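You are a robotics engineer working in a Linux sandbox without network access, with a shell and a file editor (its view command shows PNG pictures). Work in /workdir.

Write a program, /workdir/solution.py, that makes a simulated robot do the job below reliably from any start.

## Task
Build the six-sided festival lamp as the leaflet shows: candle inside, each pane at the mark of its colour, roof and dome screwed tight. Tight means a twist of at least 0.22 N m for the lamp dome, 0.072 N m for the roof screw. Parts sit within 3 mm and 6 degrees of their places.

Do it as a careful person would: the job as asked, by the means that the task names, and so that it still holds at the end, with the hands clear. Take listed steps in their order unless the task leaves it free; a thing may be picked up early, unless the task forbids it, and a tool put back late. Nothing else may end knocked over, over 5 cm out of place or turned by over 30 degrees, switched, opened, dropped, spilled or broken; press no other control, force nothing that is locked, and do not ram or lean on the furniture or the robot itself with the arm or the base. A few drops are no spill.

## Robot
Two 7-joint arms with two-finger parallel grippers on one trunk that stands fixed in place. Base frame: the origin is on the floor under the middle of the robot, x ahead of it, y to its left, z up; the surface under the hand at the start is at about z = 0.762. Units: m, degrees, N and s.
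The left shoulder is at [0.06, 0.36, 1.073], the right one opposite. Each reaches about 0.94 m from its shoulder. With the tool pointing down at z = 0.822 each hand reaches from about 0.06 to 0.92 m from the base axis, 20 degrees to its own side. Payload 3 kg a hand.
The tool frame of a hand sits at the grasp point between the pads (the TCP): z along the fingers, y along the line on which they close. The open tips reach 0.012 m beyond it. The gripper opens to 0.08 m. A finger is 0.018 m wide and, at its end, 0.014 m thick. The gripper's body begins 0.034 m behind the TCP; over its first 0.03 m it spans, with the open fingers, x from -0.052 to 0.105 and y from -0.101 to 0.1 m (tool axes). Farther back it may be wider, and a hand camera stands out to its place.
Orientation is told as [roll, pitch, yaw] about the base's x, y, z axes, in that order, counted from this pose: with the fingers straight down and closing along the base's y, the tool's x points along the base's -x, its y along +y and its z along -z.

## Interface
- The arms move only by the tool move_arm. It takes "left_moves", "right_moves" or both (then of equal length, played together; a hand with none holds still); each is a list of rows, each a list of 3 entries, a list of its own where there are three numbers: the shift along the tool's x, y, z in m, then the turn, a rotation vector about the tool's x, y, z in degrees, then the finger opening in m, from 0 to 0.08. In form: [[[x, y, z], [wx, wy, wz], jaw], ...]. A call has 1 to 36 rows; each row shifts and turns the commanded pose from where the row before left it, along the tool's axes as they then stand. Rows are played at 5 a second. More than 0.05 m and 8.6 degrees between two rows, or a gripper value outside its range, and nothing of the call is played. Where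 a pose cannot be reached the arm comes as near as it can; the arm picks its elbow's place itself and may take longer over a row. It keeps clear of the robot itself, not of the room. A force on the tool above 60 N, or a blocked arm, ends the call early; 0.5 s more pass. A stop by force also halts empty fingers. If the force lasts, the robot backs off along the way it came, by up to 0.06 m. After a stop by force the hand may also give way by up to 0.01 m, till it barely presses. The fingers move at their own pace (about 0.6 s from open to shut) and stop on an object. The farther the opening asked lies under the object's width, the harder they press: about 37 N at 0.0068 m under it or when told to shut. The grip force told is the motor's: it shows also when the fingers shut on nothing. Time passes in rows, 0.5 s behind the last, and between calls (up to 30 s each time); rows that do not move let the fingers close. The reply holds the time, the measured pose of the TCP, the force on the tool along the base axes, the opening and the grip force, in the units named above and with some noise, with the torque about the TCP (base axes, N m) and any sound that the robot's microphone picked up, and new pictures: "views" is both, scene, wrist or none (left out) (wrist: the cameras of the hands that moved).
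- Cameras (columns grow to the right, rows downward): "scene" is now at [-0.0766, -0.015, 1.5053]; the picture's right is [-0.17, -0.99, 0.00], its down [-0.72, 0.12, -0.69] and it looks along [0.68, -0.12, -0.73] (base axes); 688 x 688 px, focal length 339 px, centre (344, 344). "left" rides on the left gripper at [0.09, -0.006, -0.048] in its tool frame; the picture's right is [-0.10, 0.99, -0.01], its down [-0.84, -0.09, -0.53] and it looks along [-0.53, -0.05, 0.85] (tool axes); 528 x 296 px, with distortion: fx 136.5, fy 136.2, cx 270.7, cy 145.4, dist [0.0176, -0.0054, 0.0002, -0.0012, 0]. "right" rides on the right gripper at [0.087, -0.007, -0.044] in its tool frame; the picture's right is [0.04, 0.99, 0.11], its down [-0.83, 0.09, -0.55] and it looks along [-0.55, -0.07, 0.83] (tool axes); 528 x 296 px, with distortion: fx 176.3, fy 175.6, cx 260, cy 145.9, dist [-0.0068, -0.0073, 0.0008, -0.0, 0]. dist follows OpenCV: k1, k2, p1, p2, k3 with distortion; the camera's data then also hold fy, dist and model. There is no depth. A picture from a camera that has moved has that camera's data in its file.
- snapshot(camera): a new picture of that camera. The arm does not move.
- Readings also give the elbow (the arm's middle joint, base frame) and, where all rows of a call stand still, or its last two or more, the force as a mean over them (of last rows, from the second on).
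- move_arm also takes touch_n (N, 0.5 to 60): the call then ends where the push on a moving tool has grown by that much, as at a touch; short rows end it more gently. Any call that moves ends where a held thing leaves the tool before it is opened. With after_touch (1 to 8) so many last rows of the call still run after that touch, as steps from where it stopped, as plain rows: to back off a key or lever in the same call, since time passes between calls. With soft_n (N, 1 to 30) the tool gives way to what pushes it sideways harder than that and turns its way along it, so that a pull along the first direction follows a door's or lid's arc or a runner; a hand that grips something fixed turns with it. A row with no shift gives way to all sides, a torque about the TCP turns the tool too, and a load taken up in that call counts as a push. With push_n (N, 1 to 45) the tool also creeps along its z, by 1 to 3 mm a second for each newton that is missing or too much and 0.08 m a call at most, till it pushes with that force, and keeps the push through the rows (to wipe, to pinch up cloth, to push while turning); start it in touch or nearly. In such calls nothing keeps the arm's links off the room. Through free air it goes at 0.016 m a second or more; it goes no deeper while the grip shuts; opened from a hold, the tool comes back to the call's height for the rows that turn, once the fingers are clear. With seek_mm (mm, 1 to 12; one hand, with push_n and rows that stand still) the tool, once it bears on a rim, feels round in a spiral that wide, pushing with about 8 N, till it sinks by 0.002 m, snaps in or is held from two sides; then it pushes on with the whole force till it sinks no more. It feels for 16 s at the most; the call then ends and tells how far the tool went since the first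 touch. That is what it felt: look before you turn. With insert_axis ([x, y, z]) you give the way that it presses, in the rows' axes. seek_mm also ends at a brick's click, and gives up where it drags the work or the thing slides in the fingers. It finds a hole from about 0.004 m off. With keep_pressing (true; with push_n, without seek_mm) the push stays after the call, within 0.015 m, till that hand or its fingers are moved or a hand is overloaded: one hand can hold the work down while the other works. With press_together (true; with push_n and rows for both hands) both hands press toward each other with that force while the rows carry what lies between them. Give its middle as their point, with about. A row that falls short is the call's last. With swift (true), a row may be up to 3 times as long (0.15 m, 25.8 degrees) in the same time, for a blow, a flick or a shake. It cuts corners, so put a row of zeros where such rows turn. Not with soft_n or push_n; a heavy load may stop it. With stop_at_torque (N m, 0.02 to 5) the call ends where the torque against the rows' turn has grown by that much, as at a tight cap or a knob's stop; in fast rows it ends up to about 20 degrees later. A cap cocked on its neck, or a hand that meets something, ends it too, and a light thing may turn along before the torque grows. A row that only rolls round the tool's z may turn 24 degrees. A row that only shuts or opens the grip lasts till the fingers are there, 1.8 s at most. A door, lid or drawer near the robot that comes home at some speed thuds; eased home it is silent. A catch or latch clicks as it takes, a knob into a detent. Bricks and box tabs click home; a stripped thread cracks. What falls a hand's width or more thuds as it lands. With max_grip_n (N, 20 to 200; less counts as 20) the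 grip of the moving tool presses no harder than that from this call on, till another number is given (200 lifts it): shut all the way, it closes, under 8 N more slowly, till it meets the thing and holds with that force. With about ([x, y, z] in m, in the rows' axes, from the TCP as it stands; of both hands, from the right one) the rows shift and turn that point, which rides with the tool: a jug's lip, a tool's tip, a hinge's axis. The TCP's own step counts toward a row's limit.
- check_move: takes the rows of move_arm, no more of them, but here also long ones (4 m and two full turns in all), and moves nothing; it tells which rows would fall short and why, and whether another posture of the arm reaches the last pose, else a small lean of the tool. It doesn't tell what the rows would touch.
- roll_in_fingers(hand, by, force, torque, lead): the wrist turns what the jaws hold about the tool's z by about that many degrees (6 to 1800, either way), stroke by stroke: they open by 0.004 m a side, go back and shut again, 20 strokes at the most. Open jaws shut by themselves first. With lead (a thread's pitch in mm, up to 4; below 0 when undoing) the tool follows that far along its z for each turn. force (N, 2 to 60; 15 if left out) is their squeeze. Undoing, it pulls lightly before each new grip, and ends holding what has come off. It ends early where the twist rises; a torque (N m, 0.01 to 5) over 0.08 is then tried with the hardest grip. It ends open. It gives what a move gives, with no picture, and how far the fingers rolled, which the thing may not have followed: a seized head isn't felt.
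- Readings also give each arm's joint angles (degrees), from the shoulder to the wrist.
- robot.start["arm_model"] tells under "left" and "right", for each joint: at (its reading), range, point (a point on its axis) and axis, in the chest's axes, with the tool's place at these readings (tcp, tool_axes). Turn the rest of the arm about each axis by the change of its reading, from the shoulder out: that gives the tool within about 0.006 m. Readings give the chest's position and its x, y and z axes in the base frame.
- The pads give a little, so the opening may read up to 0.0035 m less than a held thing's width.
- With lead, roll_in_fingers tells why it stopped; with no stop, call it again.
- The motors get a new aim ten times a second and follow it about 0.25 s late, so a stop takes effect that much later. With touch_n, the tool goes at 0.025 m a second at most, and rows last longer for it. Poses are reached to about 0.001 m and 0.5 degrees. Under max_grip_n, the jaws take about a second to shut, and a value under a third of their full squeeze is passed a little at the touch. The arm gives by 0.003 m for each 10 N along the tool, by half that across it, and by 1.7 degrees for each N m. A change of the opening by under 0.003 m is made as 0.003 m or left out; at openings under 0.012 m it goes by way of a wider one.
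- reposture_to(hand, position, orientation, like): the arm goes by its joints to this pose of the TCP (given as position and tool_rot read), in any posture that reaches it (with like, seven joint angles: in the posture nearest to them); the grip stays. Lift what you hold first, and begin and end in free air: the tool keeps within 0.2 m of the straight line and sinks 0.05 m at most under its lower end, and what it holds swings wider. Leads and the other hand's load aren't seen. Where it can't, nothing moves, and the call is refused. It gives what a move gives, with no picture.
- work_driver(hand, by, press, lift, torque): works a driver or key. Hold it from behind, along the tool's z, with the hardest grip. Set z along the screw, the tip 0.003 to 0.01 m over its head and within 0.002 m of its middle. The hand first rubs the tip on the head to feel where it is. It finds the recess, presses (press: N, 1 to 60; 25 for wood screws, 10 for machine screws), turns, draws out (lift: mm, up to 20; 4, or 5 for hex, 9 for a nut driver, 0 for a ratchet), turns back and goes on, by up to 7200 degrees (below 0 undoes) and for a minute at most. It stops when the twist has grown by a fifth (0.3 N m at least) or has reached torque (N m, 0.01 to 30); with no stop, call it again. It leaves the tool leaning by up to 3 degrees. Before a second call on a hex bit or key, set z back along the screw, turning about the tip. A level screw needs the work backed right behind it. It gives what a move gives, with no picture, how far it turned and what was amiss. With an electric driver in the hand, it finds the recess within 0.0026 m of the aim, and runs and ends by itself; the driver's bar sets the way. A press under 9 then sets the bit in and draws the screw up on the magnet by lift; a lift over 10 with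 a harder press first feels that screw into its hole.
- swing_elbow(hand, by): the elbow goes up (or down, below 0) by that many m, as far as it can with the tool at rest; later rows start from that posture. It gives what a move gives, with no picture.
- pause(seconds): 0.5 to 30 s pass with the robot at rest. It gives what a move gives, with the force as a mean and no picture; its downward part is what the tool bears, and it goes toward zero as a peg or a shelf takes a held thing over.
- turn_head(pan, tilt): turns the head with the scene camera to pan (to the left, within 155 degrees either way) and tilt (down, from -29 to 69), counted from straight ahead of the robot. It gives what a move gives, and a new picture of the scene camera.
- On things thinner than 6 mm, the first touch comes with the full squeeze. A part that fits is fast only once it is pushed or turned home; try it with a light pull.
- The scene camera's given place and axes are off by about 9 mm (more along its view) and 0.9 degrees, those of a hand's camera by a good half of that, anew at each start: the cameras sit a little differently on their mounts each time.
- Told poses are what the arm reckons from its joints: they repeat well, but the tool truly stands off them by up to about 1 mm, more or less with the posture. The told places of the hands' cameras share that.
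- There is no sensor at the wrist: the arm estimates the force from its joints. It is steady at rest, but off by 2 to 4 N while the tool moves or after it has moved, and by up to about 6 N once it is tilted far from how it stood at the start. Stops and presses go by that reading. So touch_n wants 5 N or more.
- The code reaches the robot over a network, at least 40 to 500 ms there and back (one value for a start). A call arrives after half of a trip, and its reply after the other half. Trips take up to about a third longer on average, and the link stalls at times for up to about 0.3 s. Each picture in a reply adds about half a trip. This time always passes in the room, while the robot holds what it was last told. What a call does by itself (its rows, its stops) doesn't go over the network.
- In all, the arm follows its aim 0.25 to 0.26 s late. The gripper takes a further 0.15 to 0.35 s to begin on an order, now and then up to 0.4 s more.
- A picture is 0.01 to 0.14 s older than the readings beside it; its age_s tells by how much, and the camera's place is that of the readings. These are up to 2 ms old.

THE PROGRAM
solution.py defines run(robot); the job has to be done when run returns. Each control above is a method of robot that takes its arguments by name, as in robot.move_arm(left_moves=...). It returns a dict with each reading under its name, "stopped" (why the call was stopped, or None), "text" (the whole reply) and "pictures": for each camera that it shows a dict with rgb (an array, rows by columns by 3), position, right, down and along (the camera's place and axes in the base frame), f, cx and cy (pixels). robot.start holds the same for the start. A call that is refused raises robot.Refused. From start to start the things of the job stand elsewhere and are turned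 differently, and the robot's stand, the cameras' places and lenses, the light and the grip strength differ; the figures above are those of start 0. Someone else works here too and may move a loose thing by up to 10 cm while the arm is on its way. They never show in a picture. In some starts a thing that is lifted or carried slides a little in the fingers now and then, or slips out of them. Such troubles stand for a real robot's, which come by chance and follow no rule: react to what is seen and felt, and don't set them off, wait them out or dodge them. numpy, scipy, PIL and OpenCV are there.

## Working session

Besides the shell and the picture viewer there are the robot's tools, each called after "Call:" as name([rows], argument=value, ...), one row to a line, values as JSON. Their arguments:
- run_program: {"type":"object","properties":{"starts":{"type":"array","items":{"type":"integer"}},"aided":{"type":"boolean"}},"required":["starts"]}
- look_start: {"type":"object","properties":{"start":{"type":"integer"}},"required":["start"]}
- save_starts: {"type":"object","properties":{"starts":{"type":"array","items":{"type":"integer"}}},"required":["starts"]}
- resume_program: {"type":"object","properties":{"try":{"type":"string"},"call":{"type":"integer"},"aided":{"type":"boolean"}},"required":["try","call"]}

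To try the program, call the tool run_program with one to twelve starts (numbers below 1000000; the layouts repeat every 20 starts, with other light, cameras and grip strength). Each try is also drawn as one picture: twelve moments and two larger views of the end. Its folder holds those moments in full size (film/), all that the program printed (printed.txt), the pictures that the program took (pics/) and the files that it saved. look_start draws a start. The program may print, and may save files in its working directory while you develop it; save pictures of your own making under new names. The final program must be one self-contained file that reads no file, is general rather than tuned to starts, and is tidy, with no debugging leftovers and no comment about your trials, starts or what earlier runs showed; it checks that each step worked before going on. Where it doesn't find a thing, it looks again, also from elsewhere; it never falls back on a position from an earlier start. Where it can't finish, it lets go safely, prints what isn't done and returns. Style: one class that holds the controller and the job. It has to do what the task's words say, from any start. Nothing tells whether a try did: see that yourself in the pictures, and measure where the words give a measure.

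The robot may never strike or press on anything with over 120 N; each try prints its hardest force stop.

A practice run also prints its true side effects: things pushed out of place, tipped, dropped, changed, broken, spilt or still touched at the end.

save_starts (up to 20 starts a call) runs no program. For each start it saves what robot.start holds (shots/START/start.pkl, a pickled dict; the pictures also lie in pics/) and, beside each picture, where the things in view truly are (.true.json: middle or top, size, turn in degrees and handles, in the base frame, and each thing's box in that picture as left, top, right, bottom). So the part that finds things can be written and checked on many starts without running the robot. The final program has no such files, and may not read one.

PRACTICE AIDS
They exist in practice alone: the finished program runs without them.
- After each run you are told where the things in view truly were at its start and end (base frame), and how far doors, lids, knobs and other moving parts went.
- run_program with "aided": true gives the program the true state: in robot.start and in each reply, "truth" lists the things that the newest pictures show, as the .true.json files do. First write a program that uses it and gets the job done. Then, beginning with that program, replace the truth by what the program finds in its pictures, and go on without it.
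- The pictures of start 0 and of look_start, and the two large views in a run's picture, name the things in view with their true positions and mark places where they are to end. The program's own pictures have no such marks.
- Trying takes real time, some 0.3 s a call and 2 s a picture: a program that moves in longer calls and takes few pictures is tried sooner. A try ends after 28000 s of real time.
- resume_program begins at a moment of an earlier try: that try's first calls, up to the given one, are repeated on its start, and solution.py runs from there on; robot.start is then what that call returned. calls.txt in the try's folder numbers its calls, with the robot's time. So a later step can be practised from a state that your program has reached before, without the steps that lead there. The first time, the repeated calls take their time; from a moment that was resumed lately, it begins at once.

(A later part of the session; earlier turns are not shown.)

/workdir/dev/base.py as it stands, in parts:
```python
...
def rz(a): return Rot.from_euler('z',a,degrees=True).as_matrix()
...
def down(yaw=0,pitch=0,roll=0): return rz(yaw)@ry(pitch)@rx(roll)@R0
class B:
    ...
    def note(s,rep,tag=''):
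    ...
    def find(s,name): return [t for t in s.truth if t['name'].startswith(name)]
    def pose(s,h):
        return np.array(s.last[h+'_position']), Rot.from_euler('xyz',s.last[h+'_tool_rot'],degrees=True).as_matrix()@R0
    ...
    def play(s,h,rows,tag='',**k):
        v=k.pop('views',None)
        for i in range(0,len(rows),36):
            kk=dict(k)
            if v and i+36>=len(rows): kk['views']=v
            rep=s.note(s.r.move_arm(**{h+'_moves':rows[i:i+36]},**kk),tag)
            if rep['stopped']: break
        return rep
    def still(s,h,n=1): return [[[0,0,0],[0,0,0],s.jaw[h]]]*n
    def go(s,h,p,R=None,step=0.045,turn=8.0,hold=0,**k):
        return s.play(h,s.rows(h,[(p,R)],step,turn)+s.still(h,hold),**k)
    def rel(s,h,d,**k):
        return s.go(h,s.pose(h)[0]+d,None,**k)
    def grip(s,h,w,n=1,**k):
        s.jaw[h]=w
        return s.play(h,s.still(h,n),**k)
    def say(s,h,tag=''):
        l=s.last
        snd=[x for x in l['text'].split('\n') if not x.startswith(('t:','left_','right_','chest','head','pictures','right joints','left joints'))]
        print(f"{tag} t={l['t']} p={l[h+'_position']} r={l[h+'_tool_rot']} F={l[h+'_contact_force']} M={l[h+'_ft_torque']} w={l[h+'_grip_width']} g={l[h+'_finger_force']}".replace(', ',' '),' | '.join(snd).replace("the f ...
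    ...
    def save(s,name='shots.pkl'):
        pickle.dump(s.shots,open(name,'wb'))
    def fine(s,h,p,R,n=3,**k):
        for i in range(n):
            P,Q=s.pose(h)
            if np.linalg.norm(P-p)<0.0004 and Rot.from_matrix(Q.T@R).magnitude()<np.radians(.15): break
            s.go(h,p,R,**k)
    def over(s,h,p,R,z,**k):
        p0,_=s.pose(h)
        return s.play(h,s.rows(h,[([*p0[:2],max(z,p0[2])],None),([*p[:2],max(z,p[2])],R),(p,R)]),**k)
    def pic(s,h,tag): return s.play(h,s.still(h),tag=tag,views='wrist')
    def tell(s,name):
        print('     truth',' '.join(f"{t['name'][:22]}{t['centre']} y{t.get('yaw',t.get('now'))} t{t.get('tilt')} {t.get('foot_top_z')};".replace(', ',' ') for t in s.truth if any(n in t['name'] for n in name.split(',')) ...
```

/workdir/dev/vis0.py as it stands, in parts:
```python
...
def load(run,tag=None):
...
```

```bash
cd /workdir && ls runs/017_start14 runs/017_start14/pics runs/017_start14/film && cat runs/017_start14/calls.txt | tail -20 && cat runs/017_start0/printed.txt; cat dev/e6.py; cat dev/mont.py
```

```text
runs/017_start14:
calls.txt
film
film.png
pics
printed.txt
shots.pkl
solution.py

runs/017_start14/film:
00_0s.png
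01_6s.png
02_6s.png
03_11s.png
04_17s.png
05_22s.png
06_22s.png
07_100s.png
08_106s.png
09_179s.png
10_179s.png
11_180s.png

runs/017_start14/pics:
000_left.json
000_left.png
000_right.json
000_right.png
000_scene.json
000_scene.png
002_right.json
002_right.png
018_right.json
018_right.png
021_right.json
021_right.png
027_right.json
027_right.png
030_right.json
030_right.png
4 9.3 s move_arm
5 10.1 s move_arm
6 10.9 s move_arm
7 12.5 s move_arm
8 14.2 s move_arm
9 16.8 s move_arm
10 19.6 s move_arm
11 20.4 s move_arm
12 21.1 s move_arm
13 21.9 s move_arm
14 22.7 s move_arm
15 100.0 s work_driver
16 100.8 s move_arm
17 104.2 s move_arm
18 105.0 s move_arm
19 105.8 s move_arm
20 106.7 s move_arm
21 107.6 s move_arm
22 179.0 s work_driver
23 179.8 s move_arm
over 22.6 [ 460.6 -253.3  800.6] 0.0 Fz -1.6 [([0.462, -0.253, 0.801], 0.0)] [([0.461, -0.253, 0.788], -170.0, 0), ([0.461, -0.283, 0.788], -139.0, 0)] 
wd 131.8 [ 460.5 -252.6  826.9] -65.9 Fz -4.5 [([0.461, -0.254, 0.827], -623.5)] [([0.461, -0.254, 0.788], -146.0, 0), ([0.461, -0.283, 0.788], -139.0, 0)] nothing hangs on the bit
wd 132.7 [ 460.5 -252.6  826.9] -65.9 Fz -4.4 [([0.461, -0.254, 0.827], -623.5)] [([0.461, -0.254, 0.788], -146.0, 0), ([0.461, -0.283, 0.788], -139.0, 0)] 
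over 139.9 [ 461.7 -283.   800.4] 0.1 Fz -3.6 [([0.462, -0.283, 0.801], -623.5)] [([0.461, -0.254, 0.788], -146.0, 0), ([0.461, -0.283, 0.788], -139.0, 0)] 
wd 234.0 [ 460.5 -284.8  794.2] -65.7 Fz -3.2 [([0.461, -0.286, 0.794], -846.6)] [([0.461, -0.254, 0.788], -146.0, 0), ([0.461, -0.284, 0.788], -8.0, 0)] the bit has found no recess
wd 234.9 [ 460.5 -284.8  794.2] -65.7 Fz -3.2 [([0.461, -0.286, 0.794], -846.6)] [([0.461, -0.254, 0.788], -146.0, 0), ([0.461, -0.284, 0.788], -8.0, 0)] 
def run(robot):
    b=B(robot); T=list(b.truth)
    F=np.array([.4945,-.0707,.790]); fy=-2.05; z0=F[2]; Z=lambda p,z:np.r_[p[:2],z0+z]
    def rep(tag):
        P,Q=b.pose(h); tip=(P+Q[:,2]*L)*1000; l=b.last
        sh=[t for t in b.truth if 'shaft' in t['name']]; s=[t for t in b.truth if 'roof screw' in t['name'] and t['centre'][1]>-.21]
        print(tag,l['t'],tip.round(1),l[h+'_tool_rot'][2],'Fz',l[h+'_contact_force'][2],[(t['pivot'],t['now']) for t in sh],[(t['centre'],t['yaw'],t['tilt']) for t in s],(l['stopped'] or '')[:40])
    def aim(p,R):
        for i in range(4):
            P,Q=b.pose(h); e=p-(P+Q[:,2]*L)
            if np.linalg.norm(e)<.0004: break
            b.go(h,P+e,None)
    try:
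        h='right'; R=down(88); L=.198; sc=[.345,-.196]
        def seat():
            aim(Z(np.add(sc,(.0003,0)),.025),R); b.rel(h,[0,0,-.008],step=.0005,touch_n=5,views='wrist'); rep('touch')
        def up(): b.rel(h,[0,0,.006],step=.0005,views='wrist'); rep('  up')
        def got(): return any(t['name']=='roof screw' and t['centre'][2]>.808 for t in b.truth)
        c=np.array([.3452,-.1949])
        def step(z,**k):
            P,Q=b.pose(h); e=Z(c,z)-(P+Q[:,2]*L); b.go(h,P+e*[.7,.7,1],None,step=.001,views='wrist',**k); rep(f'  z{z}')
        for z in (.019,.019,.0195,.020,.021,.022,.024,.027): step(z)
        if not got():
            step(.024); step(.022); step(.020); step(.018); step(.017,hold=10); step(.018,hold=10); b.rel(h,[0,0,.0035])
            for z in (.019,.019,.020,.021,.022,.024,.027): step(z)
    finally: b.save()
import sys
from PIL import Image
# mont.py out scale cols files...
out,sc,cols,*fs=sys.argv[1:]; sc=float(sc); cols=int(cols)
ims=[]
for f in fs:
    if ':' in f:
        f,b=f.split(':'); im=Image.open(f).crop(tuple(map(int,b.split(','))))
    else: im=Image.open(f)
    ims.append(im.resize((int(im.width*sc),int(im.height*sc)),Image.LANCZOS))
w=max(i.width for i in ims);h=max(i.height for i in ims)
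W=Image.new('RGB',(w*cols,h*((len(ims)+cols-1)//cols)))
for k,i in enumerate(ims): W.paste(i,(k%cols*w,k//cols*h))
W.save(out)
```

```bash
cd /workdir && python3 -c "
import json,glob
d=json.load(open(glob.glob('shots/14/pics/*scene*.true.json')[0]))
for t in (d if isinstance(d,list) else d.get('things',d)): print(t)
"
```

```text
{'name': 'red mosaic pane', 'centre': [0.57, 0.097, 0.842], 'size': [0.051, 0.004, 0.104], 'yaw': 170.0, 'tilt': 0, 'foot_top_z': [0.79, 0.894], 'box': [258, 296, 269, 334]}
{'name': 'blue mosaic pane', 'centre': [0.574, 0.216, 0.842], 'size': [0.051, 0.004, 0.104], 'yaw': 17.0, 'tilt': 0, 'foot_top_z': [0.79, 0.894], 'box': [212, 301, 229, 338]}
{'name': 'yellow mosaic pane', 'centre': [0.494, 0.098, 0.842], 'size': [0.051, 0.004, 0.104], 'yaw': -1.0, 'tilt': 0, 'foot_top_z': [0.79, 0.894], 'box': [259, 315, 268, 354]}
{'name': 'red mosaic pane', 'centre': [0.39, 0.103, 0.842], 'size': [0.051, 0.004, 0.104], 'yaw': 15.0, 'tilt': 0, 'foot_top_z': [0.79, 0.894], 'box': [255, 347, 270, 386]}
{'name': 'blue mosaic pane', 'centre': [0.484, 0.219, 0.842], 'size': [0.051, 0.004, 0.104], 'yaw': 167.0, 'tilt': 0, 'foot_top_z': [0.79, 0.894], 'box': [207, 324, 226, 364]}
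{'name': 'yellow mosaic pane', 'centre': [0.404, 0.225, 0.842], 'size': [0.051, 0.004, 0.104], 'yaw': 168.0, 'tilt': 0, 'foot_top_z': [0.79, 0.894], 'box': [202, 349, 223, 389]}
{'name': 'battery candle', 'centre': [0.402, -0.202, 0.838], 'size': [0.038, 0.038, 0.096], 'yaw': 104.0, 'tilt': 0, 'foot_top_z': [0.79, 0.886], 'box': [372, 335, 388, 363]}
{'name': 'lamp roof', 'centre': [0.375, -0.369, 0.808], 'size': [0.159, 0.138, 0.037], 'yaw': 145.0, 'tilt': 0, 'foot_top_z': [0.79, 0.827], 'box': [412, 335, 468, 379]}
{'name': 'roof screw', 'centre': [0.345, -0.196, 0.805], 'size': [0.009, 0.009, 0.013], 'yaw': 113.0, 'tilt': 0, 'foot_top_z': [0.799, 0.812]}
{'name': 'roof screw', 'centre': [0.344, -0.226, 0.805], 'size': [0.009, 0.009, 0.013], 'yaw': 66.0, 'tilt': 0, 'foot_top_z': [0.799, 0.812]}
{'name': 'lamp dome', 'centre': [0.532, -0.292, 0.825], 'size': [0.088, 0.088, 0.07], 'yaw': 41.0, 'tilt': 0, 'foot_top_z': [0.79, 0.86], 'box': [382, 302, 412, 330]}
{'name': 'electric cross screwdriver', 'centre': [0.547, -0.409, 0.949], 'size': [0.042, 0.042, 0.134], 'yaw': -92.0, 'tilt': 0, 'foot_top_z': [0.882, 1.016], 'box': [432, 245, 460, 291]}
{'name': 'way bar (green end pushed in: it drives in; red: o', 'centre': [0.542, -0.408, 0.898], 'moves': 'slides', 'axis': [-1.0, 0.03, -0.01], 'now': 0.005, 'shut_open': [-0.005, 0.005]}
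{'name': 'electric cross screwdriver shaft', 'centre': [0.548, -0.408, 0.845], 'moves': 'turns', 'axis': [-0.01, 0.0, 1.0], 'pivot': [0.548, -0.408, 0.796], 'now': -0.0, 'shut_open': [0.0, 360.0]}
{'name': 'tool block', 'centre': [0.548, -0.408, 0.825], 'size': [0.105, 0.07, 0.07], 'yaw': -92.0, 'tilt': 0, 'foot_top_z': [0.79, 0.86], 'box': [412, 285, 458, 321]}
{'name': 'lamp frame', 'centre': [0.494, -0.071, 0.851], 'size': [0.176, 0.152, 0.122], 'yaw': -92.0, 'tilt': 0, 'foot_top_z': [0.79, 0.912], 'box': [295, 291, 357, 362]}
```

```bash
cd /workdir && python3 dev/mont.py tmp/m.png 1.5 2 runs/017_start14/pics/018_right.png runs/017_start14/pics/021_right.png runs/017_start14/pics/027_right.png runs/017_start14/pics/030_right.png
```

```text
(no output)
```

View /workdir/tmp/m.png

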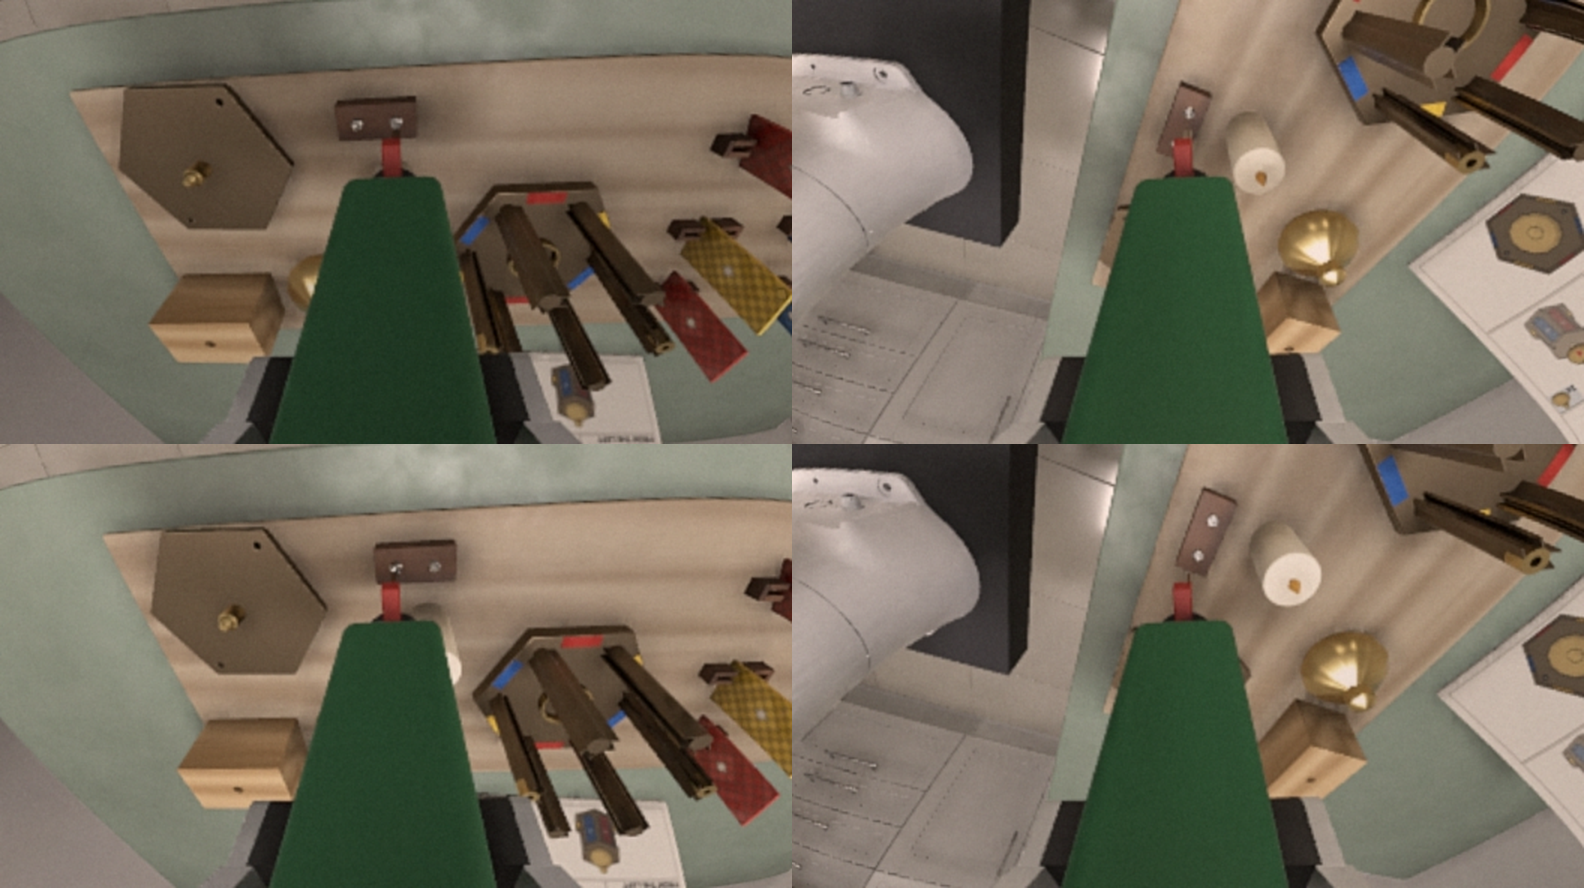

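View /workdir/runs/017_start14/film.png

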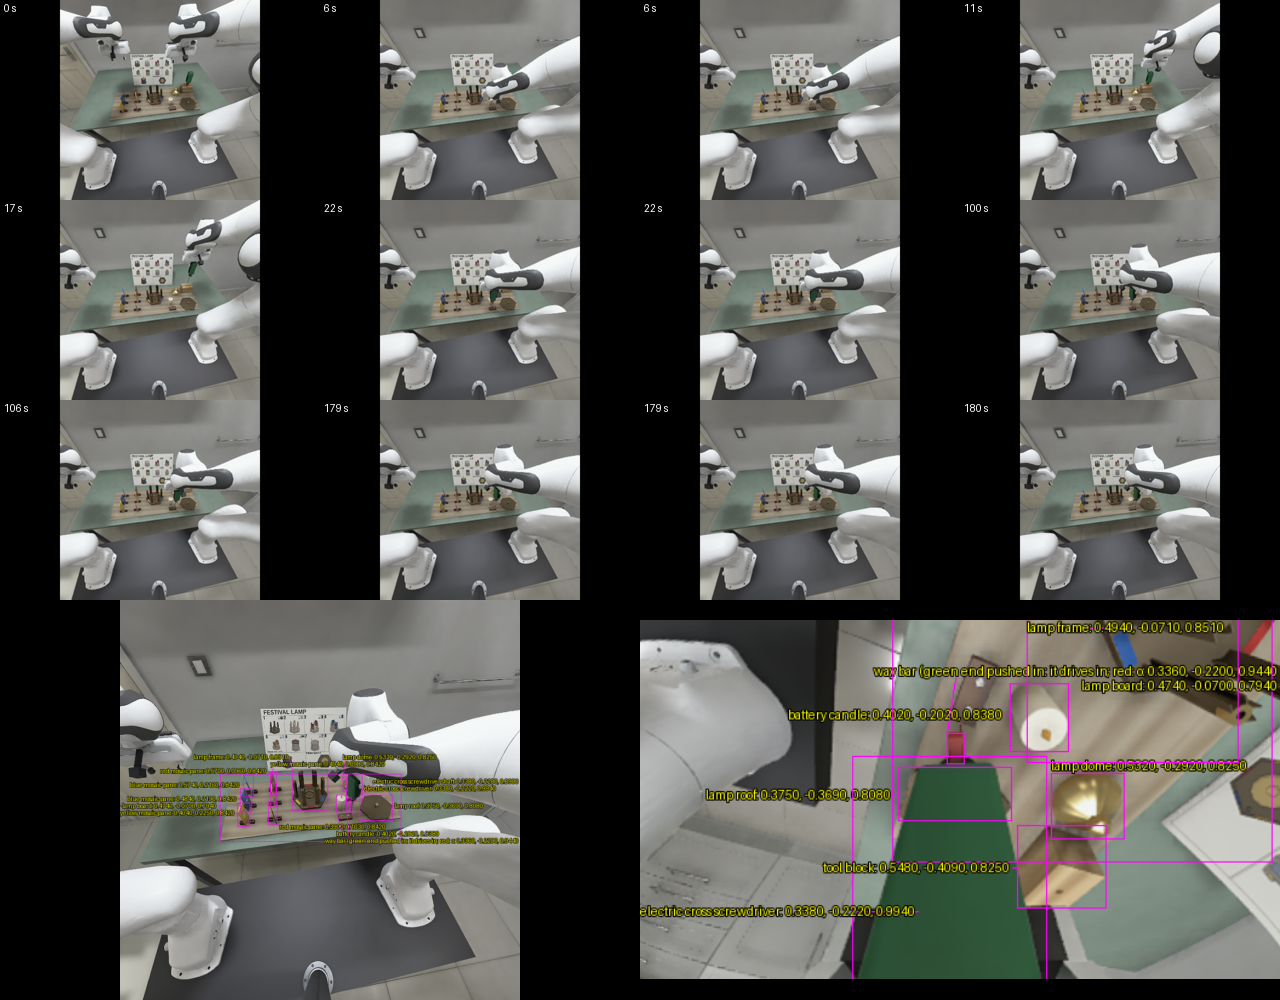

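```bash
cd /workdir && cat > dev/e8.py <<'EOF'
def run(robot):
    b=B(robot); T=list(b.truth); h='right'
    F=np.array([.4945,-.0707,.790]); fy=-2.05; z0=F[2]; Z=lambda p,z:np.r_[p[:2],z0+z]
    try:
        for sc,side in (([.3452,-.1955],1),([.344,-.2255],-1)):
            R=down(88); b.jaw[h]=.018
            b.over(h,Z(sc,.06),R,z0+.2); b.fine(h,Z(sc,.042),R); b.pic(h,'over_screw'); b.tell('roof screw')
            b.go(h,Z(sc,.026),R,step=.001,touch_n=5); b.say(h,'touch')
            b.rel(h,[0,0,.0007]); b.grip(h,0.0,max_grip_n=25,views='wrist',tag='screw_grip'); b.say(h,'grip')
            b.go(h,Z(sc,.06),step=.003,views='wrist',tag='screw_held'); b.say(h,'up'); b.tell('roof screw')
            H=F+rz(fy)@[0,.066*side,0]; R=down(fy+(0 if side>0 else 0))
            b.over(h,Z(H,.17),R,z0+.2); b.fine(h,Z(H,.152),R); b.pic(h,'over_hole'); b.say(h,'over hole'); b.tell('roof screw,lamp roof,frame')
            b.go(h,Z(H,.135),R,step=.001,touch_n=5,views='wrist',tag='in_hole'); b.say(h,'in'); b.tell('roof screw')
            b.grip(h,.018); b.go(h,Z(H,.17),step=.005,views='wrist',tag='set'); b.tell('roof screw,lamp roof,frame')
    finally: b.save()
EOF
cat dev/base.py dev/e8.py > solution.py
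```

```text
(no output)
```

Call:
resume_program(try="009_start14", call=155, aided=true)

```text
start 14: the program ran to its end; ended at 300 s after 34 calls; force stops 0; side effects: none; picture: runs/018_start14/film.png
truly, at the start (base frame, m): red mosaic pane middle [0.57, 0.097, 0.842], turned 170.0 degrees; blue mosaic pane middle [0.574, 0.216, 0.842], turned 17.0 degrees; yellow mosaic pane middle [0.494, 0.098, 0.842], turned -1.0 degrees; red mosaic pane middle [0.39, 0.103, 0.842], turned 15.0 degrees; blue mosaic pane middle [0.484, 0.219, 0.842], turned 167.0 degrees; yellow mosaic pane middle [0.404, 0.225, 0.842], turned 168.0 degrees; battery candle middle [0.402, -0.202, 0.838], turned 104.0 degrees; lamp roof middle [0.375, -0.369, 0.808], turned 145.0 degrees; roof screw middle [0.345, -0.196, 0.805], turned 113.0 degrees; roof screw middle [0.344, -0.226, 0.805], turned 66.0 degrees; lamp dome middle [0.532, -0.292, 0.825], turned 41.0 degrees; electric cross screwdriver middle [0.547, -0.409, 0.949], turned -92.0 degrees; way bar (green end pushed in: it drives in; red: o middle [0.542, -0.408, 0.898], slid to 0.005 (shut -0.005, open 0.005); electric cross screwdriver shaft middle [0.548, -0.408, 0.845], turned to -0.0 degrees (shut 0.0, open 360.0); tool block middle [0.548, -0.408, 0.825], turned -92.0 degrees; lamp frame middle [0.494, -0.071, 0.851], turned -92.0 degrees
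truly, at the end (base frame, m): blue mosaic pane middle [0.525, -0.022, 0.858], turned -32.0 degrees; yellow mosaic pane middle [0.467, -0.02, 0.858], turned 28.0 degrees; red mosaic pane middle [0.437, -0.069, 0.858], turned -92.0 degrees; blue mosaic pane middle [0.465, -0.119, 0.858], turned 148.0 degrees; lamp roof middle [0.495, -0.071, 0.924], turned 89.0 degrees; roof screw middle [0.496, -0.005, 0.918], turned 13.0 degrees; roof screw middle [0.497, -0.139, 0.918], turned 29.0 degrees; lamp dome middle [0.532, -0.291, 0.825], turned 41.0 degrees; lamp frame middle [0.494, -0.071, 0.851], turned -92.0 degrees; lamp board middle [0.474, -0.07, 0.794], turned -92.0 degrees; electric cross screwdriver middle [0.547, -0.409, 0.949], turned -92.0 degrees; way bar (green end pushed in: it drives in; red: o middle [0.542, -0.409, 0.898], slid to 0.005 (shut -0.005, open 0.005); electric cross screwdriver shaft middle [0.548, -0.408, 0.845], turned to -0.0 degrees (shut 0.0, open 360.0); tool block middle [0.548, -0.408, 0.825], turned -92.0 degrees; festival lamp leaflet middle [0.798, -0.095, 0.92], turned -98.0 degrees
truly, parts that move: way bar (green end pushed in: it drives in; red: o slides from -5 (shut) to 5 (open) mm: 5 at the start, 5 to 5 on the way, 5 at the end; electric cross screwdriver shaft turns from 0 (shut) to 360 (open) degrees: -0 at the start, -0 to -0 on the way, -0 at the end
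8498] r=[-0.1 0.0 87.7] F=[1.7 0.5 -2.6] M=[0.09 -0.1 -0.01] w=0.0075 g=29.1 
     truth roof screw[0.345 -0.196 0.834] y113.0 t1 [0.828 0.841]; roof screw[0.344 -0.226 0.805] y66.0 t0 [0.799 0.812];
over hole t=266.9 p=[0.497 -0.0044 0.9418] r=[0.0 0.1 -2.2] F=[-0.2 -0.1 -1.3] M=[-0.03 0.11 0.02] w=0.0075 g=29.4 
     truth lamp roof[0.495 -0.071 0.924] y88.0 t0 [0.906 0.943]; roof screw[0.496 -0.004 0.926] y23.0 t1 [0.92 0.933]; roof screw[0.344 -0.226 0.805] y66.0 t0 [0.799 0.812]; lamp frame[0.494 -0.071 0.851] y-92.0 t0 [0.79 0.912];
in t=269.5 p=[0.497 -0.0051 0.9335] r=[0.0 0.1 -2.2] F=[-0.8 0.5 -0.1] M=[0.0 -0.15 -0.09] w=0.0075 g=29.6 stopped in row 10 (right hand): TOUCH
     truth roof screw[0.496 -0.005 0.918] y16.0 t0 [0.911 0.924]; roof screw[0.344 -0.226 0.805] y66.0 t0 [0.799 0.812];
     truth lamp roof[0.495 -0.071 0.924] y89.0 t0 [0.906 0.943]; roof screw[0.496 -0.005 0.918] y13.0 t0 [0.911 0.924]; roof screw[0.344 -0.226 0.805] y66.0 t0 [0.799 0.812]; lamp frame[0.494 -0.071 0.851] y-92.0 t0 [0.79 0.912];
     truth roof screw[0.496 -0.005 0.918] y13.0 t0 [0.911 0.924]; roof screw[0.344 -0.226 0.805] y66.0 t0 [0.799 0.812];
touch t=283.0 p=[0.3445 -0.2254 0.8202] r=[0.4 -0.1 87.7] F=[-0.3 -0.9 -0.5] M=[0.19 -0.16 0.0] w=0.0184 g=0.0 stopped in row 14 (right hand): TOUCH
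grip t=285.4 p=[0.3445 -0.2252 0.8211] r=[0.4 -0.1 87.7] F=[0.2 -2.2 0.0] M=[0.36 -0.07 -0.06] w=0.0075 g=25.1 
up t=288.0 p=[0.3436 -0.2254 0.8498] r=[0.4 -0.1 87.8] F=[1.2 -1.7 -0.1] M=[0.21 -0.17 0.01] w=0.0075 g=24.6 
     truth roof screw[0.496 -0.005 0.918] y13.0 t0 [0.911 0.924]; roof screw[0.343 -0.226 0.834] y66.0 t0 [0.828 0.841];
over hole t=295.4 p=[0.4917 -0.1367 0.9419] r=[0.0 -0.3 -1.7] F=[0.5 -0.8 -1.1] M=[0.25 -0.17 0.07] w=0.0075 g=24.5 
     truth lamp roof[0.495 -0.071 0.924] y89.0 t0 [0.906 0.943]; roof screw[0.496 -0.005 0.918] y13.0 t0 [0.911 0.924]; roof screw[0.491 -0.137 0.926] y-24.0 t0 [0.919 0.932]; lamp frame[0.494 -0.071 0.851] y-92.0 t0 [0.79 0.912];
in t=297.4 p=[0.4924 -0.1364 0.9382] r=[0.0 -0.3 -1.7] F=[-0.1 -0.5 -0.6] M=[0.1 -0.15 0.16] w=0.0075 g=25.0 stopped in row 7 (right hand): TOUCH
     truth roof screw[0.496 -0.005 0.918] y13.0 t0 [0.911 0.924]; roof screw[0.491 -0.136 0.922] y-24.0 t0 [0.916 0.929];
     truth lamp roof[0.495 -0.071 0.924] y89.0 t0 [0.906 0.943]; roof screw[0.496 -0.005 0.918] y13.0 t0 [0.911 0.924]; roof screw[0.497 -0.139 0.918] y29.0 t57 [0.91 0.927]; lamp frame[0.494 -0.071 0.851] y-92.0 t0 [0.79 0.912];
```

```bash
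cd /workdir; ls runs/018_start14/pics; cat runs/018_start14/calls.txt | tail -36; head -8 runs/018_start14/printed.txt
```

```text
191_right.json
191_right.png
196_right.json
196_right.png
199_right.json
199_right.png
200_right.json
200_right.png
206_right.json
206_right.png
207_right.json
207_right.png
209_right.json
209_right.png
215_right.json
215_right.png
218_right.json
218_right.png
219_right.json
219_right.png
225_right.json
225_right.png
226_right.json
226_right.png
228_right.json
228_right.png
154 244.4 s move_arm
155 245.3 s move_arm
156 248.0 s move_arm
157 248.8 s move_arm
158 249.7 s move_arm
159 250.5 s move_arm
160 251.2 s move_arm
161 254.8 s move_arm
162 255.6 s move_arm
163 257.0 s move_arm
164 259.6 s move_arm
165 263.7 s move_arm
166 264.5 s move_arm
167 265.3 s move_arm
168 266.1 s move_arm
169 266.9 s move_arm
170 269.5 s move_arm
171 270.6 s move_arm
172 272.4 s move_arm
173 276.4 s move_arm
174 277.2 s move_arm
175 278.0 s move_arm
176 278.8 s move_arm
177 279.6 s move_arm
178 283.0 s move_arm
179 283.8 s move_arm
180 285.4 s move_arm
181 288.0 s move_arm
182 292.2 s move_arm
183 293.0 s move_arm
184 293.8 s move_arm
185 294.6 s move_arm
186 295.4 s move_arm
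187 297.4 s move_arm
188 298.4 s move_arm
189 300.0 s move_arm
     truth roof screw[0.345 -0.196 0.805] y113.0 t0 [0.799 0.812]; roof screw[0.344 -0.226 0.805] y66.0 t0 [0.799 0.812];
touch t=254.8 p=[0.3448 -0.1953 0.8202] r=[-0.1 0.0 87.6] F=[-0.4 0.1 0.5] M=[0.05 -0.14 -0.08] w=0.0173 g=0.1 stopped in row 14 (right hand): TOUCH
grip t=257.0 p=[0.3445 -0.1956 0.8209] r=[-0.1 0.0 87.7] F=[-0.5 0.7 1.3] M=[0.07 -0.27 0.0] w=0.0075 g=29.0 
up t=259.6 p=[0.3455 -0.1957 0.8498] r=[-0.1 0.0 87.7] F=[1.7 0.5 -2.6] M=[0.09 -0.1 -0.01] w=0.0075 g=29.1 
     truth roof screw[0.345 -0.196 0.834] y113.0 t1 [0.828 0.841]; roof screw[0.344 -0.226 0.805] y66.0 t0 [0.799 0.812];
over hole t=266.9 p=[0.497 -0.0044 0.9418] r=[0.0 0.1 -2.2] F=[-0.2 -0.1 -1.3] M=[-0.03 0.11 0.02] w=0.0075 g=29.4 
     truth lamp roof[0.495 -0.071 0.924] y88.0 t0 [0.906 0.943]; roof screw[0.496 -0.004 0.926] y23.0 t1 [0.92 0.933]; roof screw[0.344 -0.226 0.805] y66.0 t0 [0.799 0.812]; lamp frame[0.494 -0.071 0.851] y-92.0 t0 [0.79 0.912];
in t=269.5 p=[0.497 -0.0051 0.9335] r=[0.0 0.1 -2.2] F=[-0.8 0.5 -0.1] M=[0.0 -0.15 -0.09] w=0.0075 g=29.6 stopped in row 10 (right hand): TOUCH
```

```bash
cd /workdir && P=runs/018_start14/pics; python3 dev/mont.py tmp/m.png 2.5 3 $P/196_right.png:160,100,370,296 $P/200_right.png:160,100,370,296 $P/206_right.png:160,100,370,296 $P/207_right.png:160,100,370,296 $P/209_right.png:160,100,370,296 $P/225_right.png:160,100,370,296
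```

```text
(no output)
```

View /workdir/tmp/m.png

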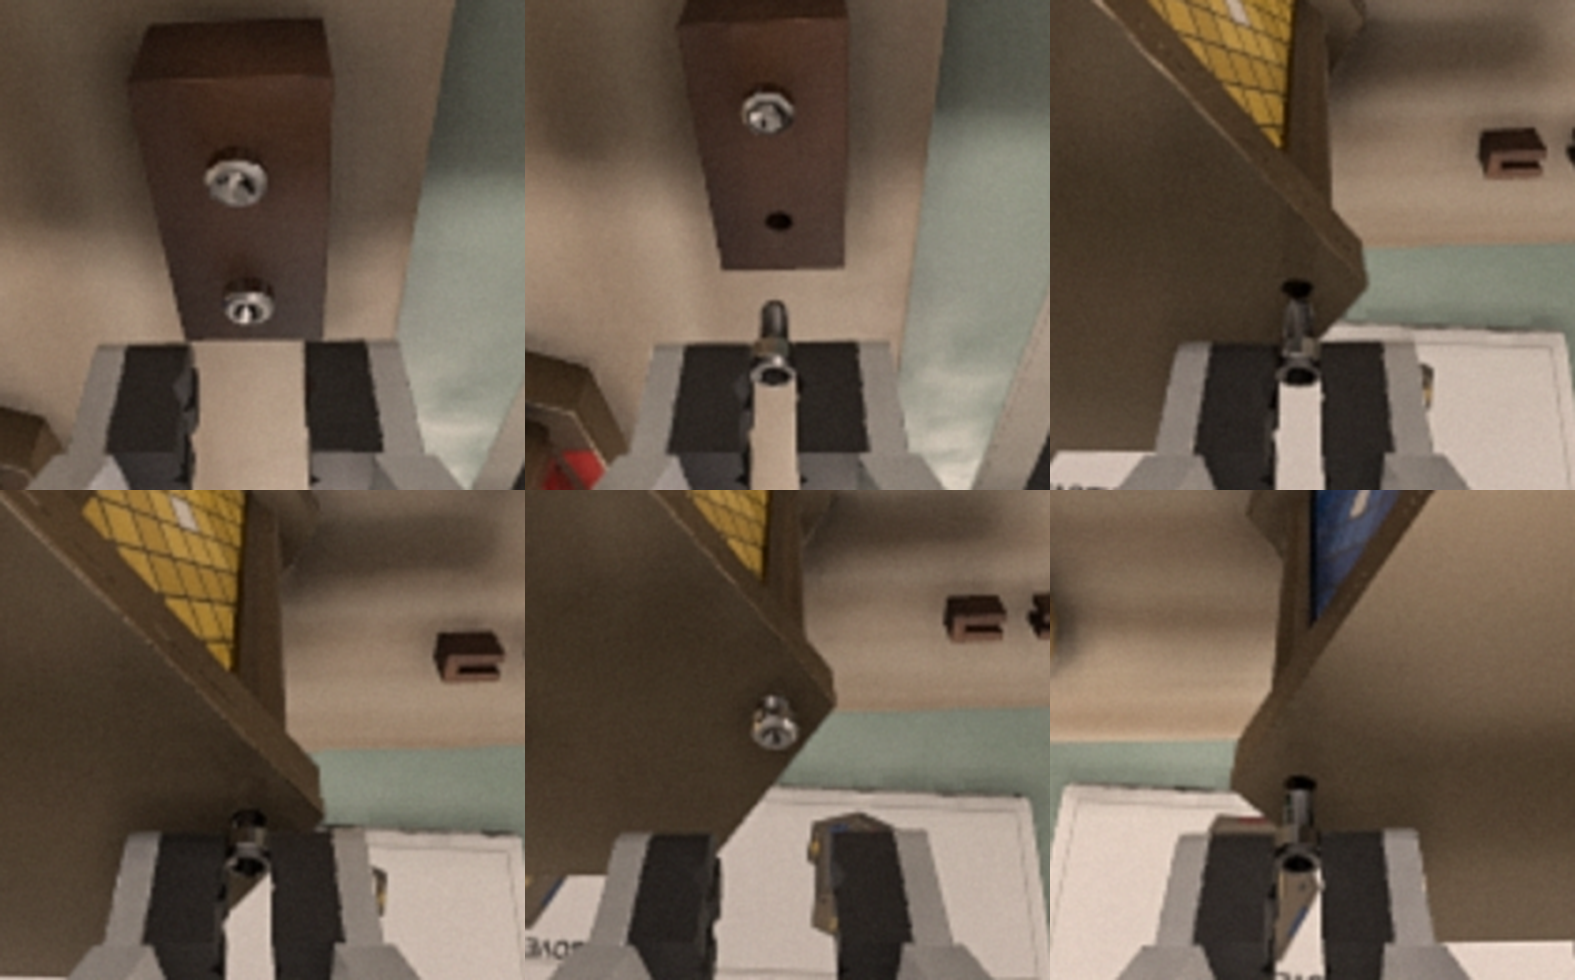

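```bash
cd /workdir && cat > dev/e9.py <<'EOF'
def run(robot):
    b=B(robot); T=list(b.truth); h='right'
    F=np.array([.4945,-.0707,.790]); fy=-2.05; z0=F[2]; Z=lambda p,z:np.r_[p[:2],z0+z]
    L=.198
    def rep(tag):
        P,Q=b.pose(h); tip=(P+Q[:,2]*L)*1000; l=b.last
        sh=[t for t in b.truth if 'shaft' in t['name']]; s=[t for t in b.truth if 'roof screw' in t['name']]
        print(tag,l['t'],tip.round(1),l[h+'_tool_rot'][2],'Fz',l[h+'_contact_force'][2],[(t['pivot'],t['now']) for t in sh],[(t['centre'],t['yaw'],t['tilt']) for t in s],(l['stopped'] or '')[:90])
    try:
        b.play(h,b.still(h,5),push_n=6,seek_mm=3,views='wrist'); b.say(h,'seek'); b.tell('roof screw,frame')
        assert b.pose(h)[0][2]<z0+.1455
        b.grip(h,.018); b.rel(h,[0,0,.04],step=.005,views='wrist',tag='set'); b.tell('roof screw')
        S=[t['centre'] for t in b.find('roof screw')]
        R=down(88); b.jaw[h]=.07; D=np.array([.5472,-.4087])
        b.over(h,Z(D,.26),R,z0+.27); b.fine(h,Z(D,.25),R); b.go(h,Z(D,.204),R,step=.01); b.grip(h,0.0,max_grip_n=200)
        b.go(h,Z(D,.30),R,step=.01)
        for sc in S:
            b.over(h,Z(sc,.16+L),R,z0+.38); b.fine(h,Z(sc,.140+L),R); b.pic(h,'over_screw'); rep('over')
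            b.note(robot.work_driver(hand=h,by=7200,press=12,lift=4,torque=.2)); b.say(h,'wd'); b.pic(h,'wd'); rep('wd'); b.tell('frame')
            b.rel(h,[0,0,.02],step=.002,views='wrist'); rep('up')
    finally: b.save()
EOF
cat dev/base.py dev/e9.py > solution.py
```

```text
(no output)
```

Call:
resume_program(try="018_start14", call=187, aided=true)

```text
start 14: the program ran to its end; ended at 445 s after 26 calls; force stops 0; side effects: mosaic tools power is still touched; picture: runs/019_start14/film.png
truly, at the start (base frame, m): red mosaic pane middle [0.57, 0.097, 0.842], turned 170.0 degrees; blue mosaic pane middle [0.574, 0.216, 0.842], turned 17.0 degrees; yellow mosaic pane middle [0.494, 0.098, 0.842], turned -1.0 degrees; red mosaic pane middle [0.39, 0.103, 0.842], turned 15.0 degrees; blue mosaic pane middle [0.484, 0.219, 0.842], turned 167.0 degrees; yellow mosaic pane middle [0.404, 0.225, 0.842], turned 168.0 degrees; battery candle middle [0.402, -0.202, 0.838], turned 104.0 degrees; lamp roof middle [0.375, -0.369, 0.808], turned 145.0 degrees; roof screw middle [0.345, -0.196, 0.805], turned 113.0 degrees; roof screw middle [0.344, -0.226, 0.805], turned 66.0 degrees; lamp dome middle [0.532, -0.292, 0.825], turned 41.0 degrees; electric cross screwdriver middle [0.547, -0.409, 0.949], turned -92.0 degrees; way bar (green end pushed in: it drives in; red: o middle [0.542, -0.408, 0.898], slid to 0.005 (shut -0.005, open 0.005); electric cross screwdriver shaft middle [0.548, -0.408, 0.845], turned to -0.0 degrees (shut 0.0, open 360.0); tool block middle [0.548, -0.408, 0.825], turned -92.0 degrees; lamp frame middle [0.494, -0.071, 0.851], turned -92.0 degrees
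truly, at the end (base frame, m): blue mosaic pane middle [0.525, -0.023, 0.858], turned -32.0 degrees; yellow mosaic pane middle [0.467, -0.021, 0.858], turned 28.0 degrees; red mosaic pane middle [0.438, -0.069, 0.858], turned -92.0 degrees; blue mosaic pane middle [0.464, -0.119, 0.858], turned 148.0 degrees; yellow mosaic pane middle [0.521, -0.122, 0.858], turned -152.0 degrees; lamp roof middle [0.495, -0.071, 0.924], turned 87.0 degrees; roof screw middle [0.503, -0.01, 0.919], turned -113.0 degrees; lamp dome middle [0.532, -0.291, 0.825], turned 41.0 degrees; electric cross screwdriver middle [0.49, -0.138, 1.091], turned -90.0 degrees; way bar (green end pushed in: it drives in; red: o middle [0.486, -0.138, 1.04], slid to 0.005 (shut -0.005, open 0.005); electric cross screwdriver shaft middle [0.491, -0.138, 0.987], turned to -8211.5 degrees (shut 0.0, open 360.0); lamp frame middle [0.494, -0.072, 0.851], turned -92.0 degrees; lamp board middle [0.474, -0.07, 0.794], turned -92.0 degrees; festival lamp leaflet middle [0.798, -0.095, 0.92], turned -98.0 degrees; tool block middle [0.548, -0.408, 0.825], turned -92.0 degrees
truly, parts that move: way bar (green end pushed in: it drives in; red: o slides from -5 (shut) to 5 (open) mm: 5 at the start, 5 to 5 on the way, 5 at the end; electric cross screwdriver shaft turns from 0 (shut) to 360 (open) degrees: -0 at the start, -8211.5 to -0 on the way, -8211.5 at the end
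seek t=304.0 p=[0.4925 -0.1377 0.9338] r=[0.0 -0.4 -1.9] F=[-0.3 -0.1 1.4] M=[0.14 -0.22 -0.09] w=0.0075 g=25.4 the right tool went since the first touch: [0.0004, -0.0013, -0.0041] | stopped in row 5 (right hand): it sank and bears again, or is held from two sides; the commanded pose is now the measured one
     truth roof screw[0.51 -0.005 0.919] y-118.0 t74 [0.912 0.927]; roof screw[0.492 -0.138 0.918] y-28.0 t0 [0.911 0.924]; lamp frame[0.494 -0.072 0.851] y-92.0 t0 [0.79 0.912];
     truth roof screw[0.51 -0.005 0.919] y-118.0 t74 [0.912 0.927]; roof screw[0.492 -0.138 0.918] y-28.0 t0 [0.911 0.924];
over 326.0 [510.3  -4.9 930.2] 88.0 Fz -2.9 [([0.511, -0.004, 0.931], 0.0)] [([0.51, -0.005, 0.919], -118.0, 74), ([0.492, -0.138, 0.918], -28.0, 0)] 
wd t=410.7 p=[0.5092 -0.0071 1.1163] r=[0.2 0.0 87.9] F=[0.3 -0.5 -5.0] M=[0.15 -0.03 0.01] w=0.0422 g=43.9 turned: 0.0 | stopped: the bit has found no recess
wd 411.5 [508.6  -7.1 918.3] 87.9 Fz -4.8 [([0.509, -0.007, 0.919], -6016.8)] [([0.503, -0.01, 0.919], -113.0, 74), ([0.492, -0.138, 0.918], -28.0, 0)] 
     truth lamp frame[0.494 -0.072 0.851] y-92.0 t0 [0.79 0.912];
up 414.4 [507.9  -6.8 937.6] 87.9 Fz -3.2 [([0.508, -0.006, 0.938], -6016.8)] [([0.503, -0.01, 0.919], -113.0, 74), ([0.492, -0.138, 0.918], -28.0, 0)] 
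over 419.4 [ 491.7 -137.4  929.4] 88.4 Fz -4.3 [([0.492, -0.137, 0.93], -6016.8)] [([0.503, -0.01, 0.919], -113.0, 74)] 
wd t=441.3 p=[0.4896 -0.1374 1.1142] r=[-0.7 0.1 89.7] F=[0.7 -0.3 -5.7] M=[0.19 0.05 0.07] w=0.0418 g=44.0 heard: click | turned: 0.0 | stopped: the twist has grown
wd 442.1 [ 492.1 -137.8  916.2] 89.7 Fz -5.5 [([0.492, -0.138, 0.917], -8211.5)] [([0.503, -0.01, 0.919], -113.0, 74)] 
     truth lamp frame[0.494 -0.072 0.851] y-92.0 t0 [0.79 0.912];
up 444.9 [ 491.8 -137.5  937.2] 89.6 Fz -4.8 [([0.492, -0.138, 0.938], -8211.5)] [([0.503, -0.01, 0.919], -113.0, 74)]
```

```bash
cd /workdir
cat > dev/e10.py <<'EOF'
def run(robot):
    b=B(robot); T=list(b.truth); h='right'
    F=np.array([.4945,-.0707,.790]); fy=-2.05; z0=F[2]; Z=lambda p,z:np.r_[p[:2],z0+z]
    try:
        b.say(h,'start')
        for i in range(3):
            b.note(robot.roll_in_fingers(hand=h,by=360,force=15,lead=0.8)); b.say(h,'roll'); b.jaw[h]=b.last[h+'_grip_width']; b.pic(h,'rolled'); b.tell('roof screw,lamp roof,frame')
        b.grip(h,0.0,max_grip_n=20); b.rel(h,[0,0,.002],step=.0005,touch_n=4,views='wrist'); b.say(h,'pull'); b.tell('roof screw,lamp roof,frame')
    finally: b.save()
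EOF
cat dev/base.py dev/e10.py > solution.py; ls runs/00*/pics | head -50; ls tmp | head -50
```

```text
runs/002_start2/pics:
000_left.json
000_left.png
000_right.json
000_right.png
000_scene.json
000_scene.png

runs/003_start4/pics:
000_left.json
000_left.png
000_right.json
000_right.png
000_scene.json
000_scene.png
001_right.json
001_right.png
002_right.json
002_right.png
003_right.json
003_right.png
005_right.json
005_right.png
006_right.json
006_right.png
007_right.json
007_right.png
009_right.json
009_right.png
010_right.json
010_right.png
012_right.json
012_right.png
013_right.json
013_right.png
015_right.json
015_right.png
017_scene.json
017_scene.png
018_left.json
018_left.png
019_left.json
019_left.png

runs/004_start14/pics:
000_left.json
000_left.png
000_right.json
000_right.png
000_scene.json
a.png
b.png
cal14.pkl
m.png
tr.py
```

Call:
resume_program(try="018_start14", call=170, aided=true)

```text
start 14: the program ran to its end; ended at 356 s after 8 calls; force stops 0; side effects: mosaic screw0 is still touched; picture: runs/020_start14/film.png
truly, at the start (base frame, m): red mosaic pane middle [0.57, 0.097, 0.842], turned 170.0 degrees; blue mosaic pane middle [0.574, 0.216, 0.842], turned 17.0 degrees; yellow mosaic pane middle [0.494, 0.098, 0.842], turned -1.0 degrees; red mosaic pane middle [0.39, 0.103, 0.842], turned 15.0 degrees; blue mosaic pane middle [0.484, 0.219, 0.842], turned 167.0 degrees; yellow mosaic pane middle [0.404, 0.225, 0.842], turned 168.0 degrees; battery candle middle [0.402, -0.202, 0.838], turned 104.0 degrees; lamp roof middle [0.375, -0.369, 0.808], turned 145.0 degrees; roof screw middle [0.345, -0.196, 0.805], turned 113.0 degrees; roof screw middle [0.344, -0.226, 0.805], turned 66.0 degrees; lamp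 dome middle [0.532, -0.292, 0.825], turned 41.0 degrees; electric cross screwdriver middle [0.547, -0.409, 0.949], turned -92.0 degrees; way bar (green end pushed in: it drives in; red: o middle [0.542, -0.408, 0.898], slid to 0.005 (shut -0.005, open 0.005); electric cross screwdriver shaft middle [0.548, -0.408, 0.845], turned to -0.0 degrees (shut 0.0, open 360.0); tool block middle [0.548, -0.408, 0.825], turned -92.0 degrees; lamp frame middle [0.494, -0.071, 0.851], turned -92.0 degrees
truly, at the end (base frame, m): blue mosaic pane middle [0.525, -0.022, 0.858], turned -32.0 degrees; yellow mosaic pane middle [0.467, -0.02, 0.858], turned 28.0 degrees; red mosaic pane middle [0.437, -0.068, 0.858], turned -92.0 degrees; blue mosaic pane middle [0.465, -0.119, 0.858], turned 148.0 degrees; lamp roof middle [0.495, -0.071, 0.924], turned 88.0 degrees; roof screw middle [0.496, -0.005, 0.915], turned 24.0 degrees; roof screw middle [0.344, -0.226, 0.805], turned 66.0 degrees; lamp dome middle [0.532, -0.291, 0.825], turned 41.0 degrees; lamp frame middle [0.494, -0.071, 0.851], turned -92.0 degrees; lamp board middle [0.474, -0.07, 0.794], turned -92.0 degrees; festival lamp leaflet middle [0.798, -0.095, 0.92], turned -98.0 degrees; way bar (green end pushed in: it drives in; red: o middle [0.542, -0.409, 0.898], slid to 0.005 (shut -0.005, open 0.005); electric cross screwdriver middle [0.547, -0.409, 0.949], turned -92.0 degrees; electric cross screwdriver shaft middle [0.548, -0.408, 0.845], turned to -0.0 degrees (shut 0.0, open 360.0); tool block middle [0.548, -0.408, 0.825], turned -92.0 degrees
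truly, parts that move: way bar (green end pushed in: it drives in; red: o slides from -5 (shut) to 5 (open) mm: 5 at the start, 5 to 5 on the way, 5 at the end; electric cross screwdriver shaft turns from 0 (shut) to 360 (open) degrees: -0 at the start, -0 to -0 on the way, -0 at the end
start t=269.5 p=[0.4972 -0.005 0.9336] r=[0.0 0.1 -2.2] F=[-0.8 0.5 -0.1] M=[0.0 -0.15 -0.09] w=0.0075 g=29.4 stopped in row 10 (right hand): TOUCH
roll t=296.5 p=[0.4965 -0.0048 0.9328] r=[0.1 0.0 -2.7] F=[0.4 -0.3 -2.4] M=[0.21 -0.15 -0.03] w=0.0143 g=0.0 fingers rolled: 360.0 | strokes: 3
     truth lamp roof[0.495 -0.071 0.924] y88.0 t0 [0.906 0.943]; roof screw[0.496 -0.005 0.917] y12.0 t0 [0.91 0.923]; roof screw[0.344 -0.226 0.805] y66.0 t0 [0.799 0.812]; lamp frame[0.494 -0.071 0.851] y-92.0 t0 [0.79 0.912];
roll t=324.0 p=[0.4965 -0.0047 0.9321] r=[0.0 -0.1 -2.9] F=[-0.8 -0.8 0.5] M=[0.2 -0.17 0.02] w=0.0143 g=0.1 fingers rolled: 360.0 | strokes: 3
     truth lamp roof[0.495 -0.071 0.924] y88.0 t0 [0.906 0.943]; roof screw[0.496 -0.005 0.916] y24.0 t0 [0.91 0.923]; roof screw[0.344 -0.226 0.805] y66.0 t0 [0.799 0.812]; lamp frame[0.494 -0.071 0.851] y-92.0 t0 [0.79 0.912];
roll t=352.2 p=[0.4955 -0.0045 0.9318] r=[-0.7 -0.2 -3.4] F=[-0.2 -0.9 0.9] M=[0.08 -0.31 -0.05] w=0.0143 g=0.0 fingers rolled: 360.0 | strokes: 3
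     truth lamp roof[0.495 -0.071 0.924] y88.0 t0 [0.906 0.943]; roof screw[0.496 -0.005 0.915] y24.0 t0 [0.909 0.922]; roof screw[0.344 -0.226 0.805] y66.0 t0 [0.799 0.812]; lamp frame[0.494 -0.071 0.851] y-92.0 t0 [0.79 0.912];
pull t=356.2 p=[0.4955 -0.0045 0.9318] r=[-0.7 -0.2 -3.4] F=[-1.0 -1.3 1.1] M=[0.09 -0.32 -0.04] w=0.0075 g=31.2 stopped in row 5 (right hand): TOUCH
     truth lamp roof[0.495 -0.071 0.924] y88.0 t0 [0.906 0.943]; roof screw[0.496 -0.005 0.915] y24.0 t0 [0.909 0.922]; roof screw[0.344 -0.226 0.805] y66.0 t0 [0.799 0.812]; lamp frame[0.494 -0.071 0.851] y-92.0 t0 [0.79 0.912];
```

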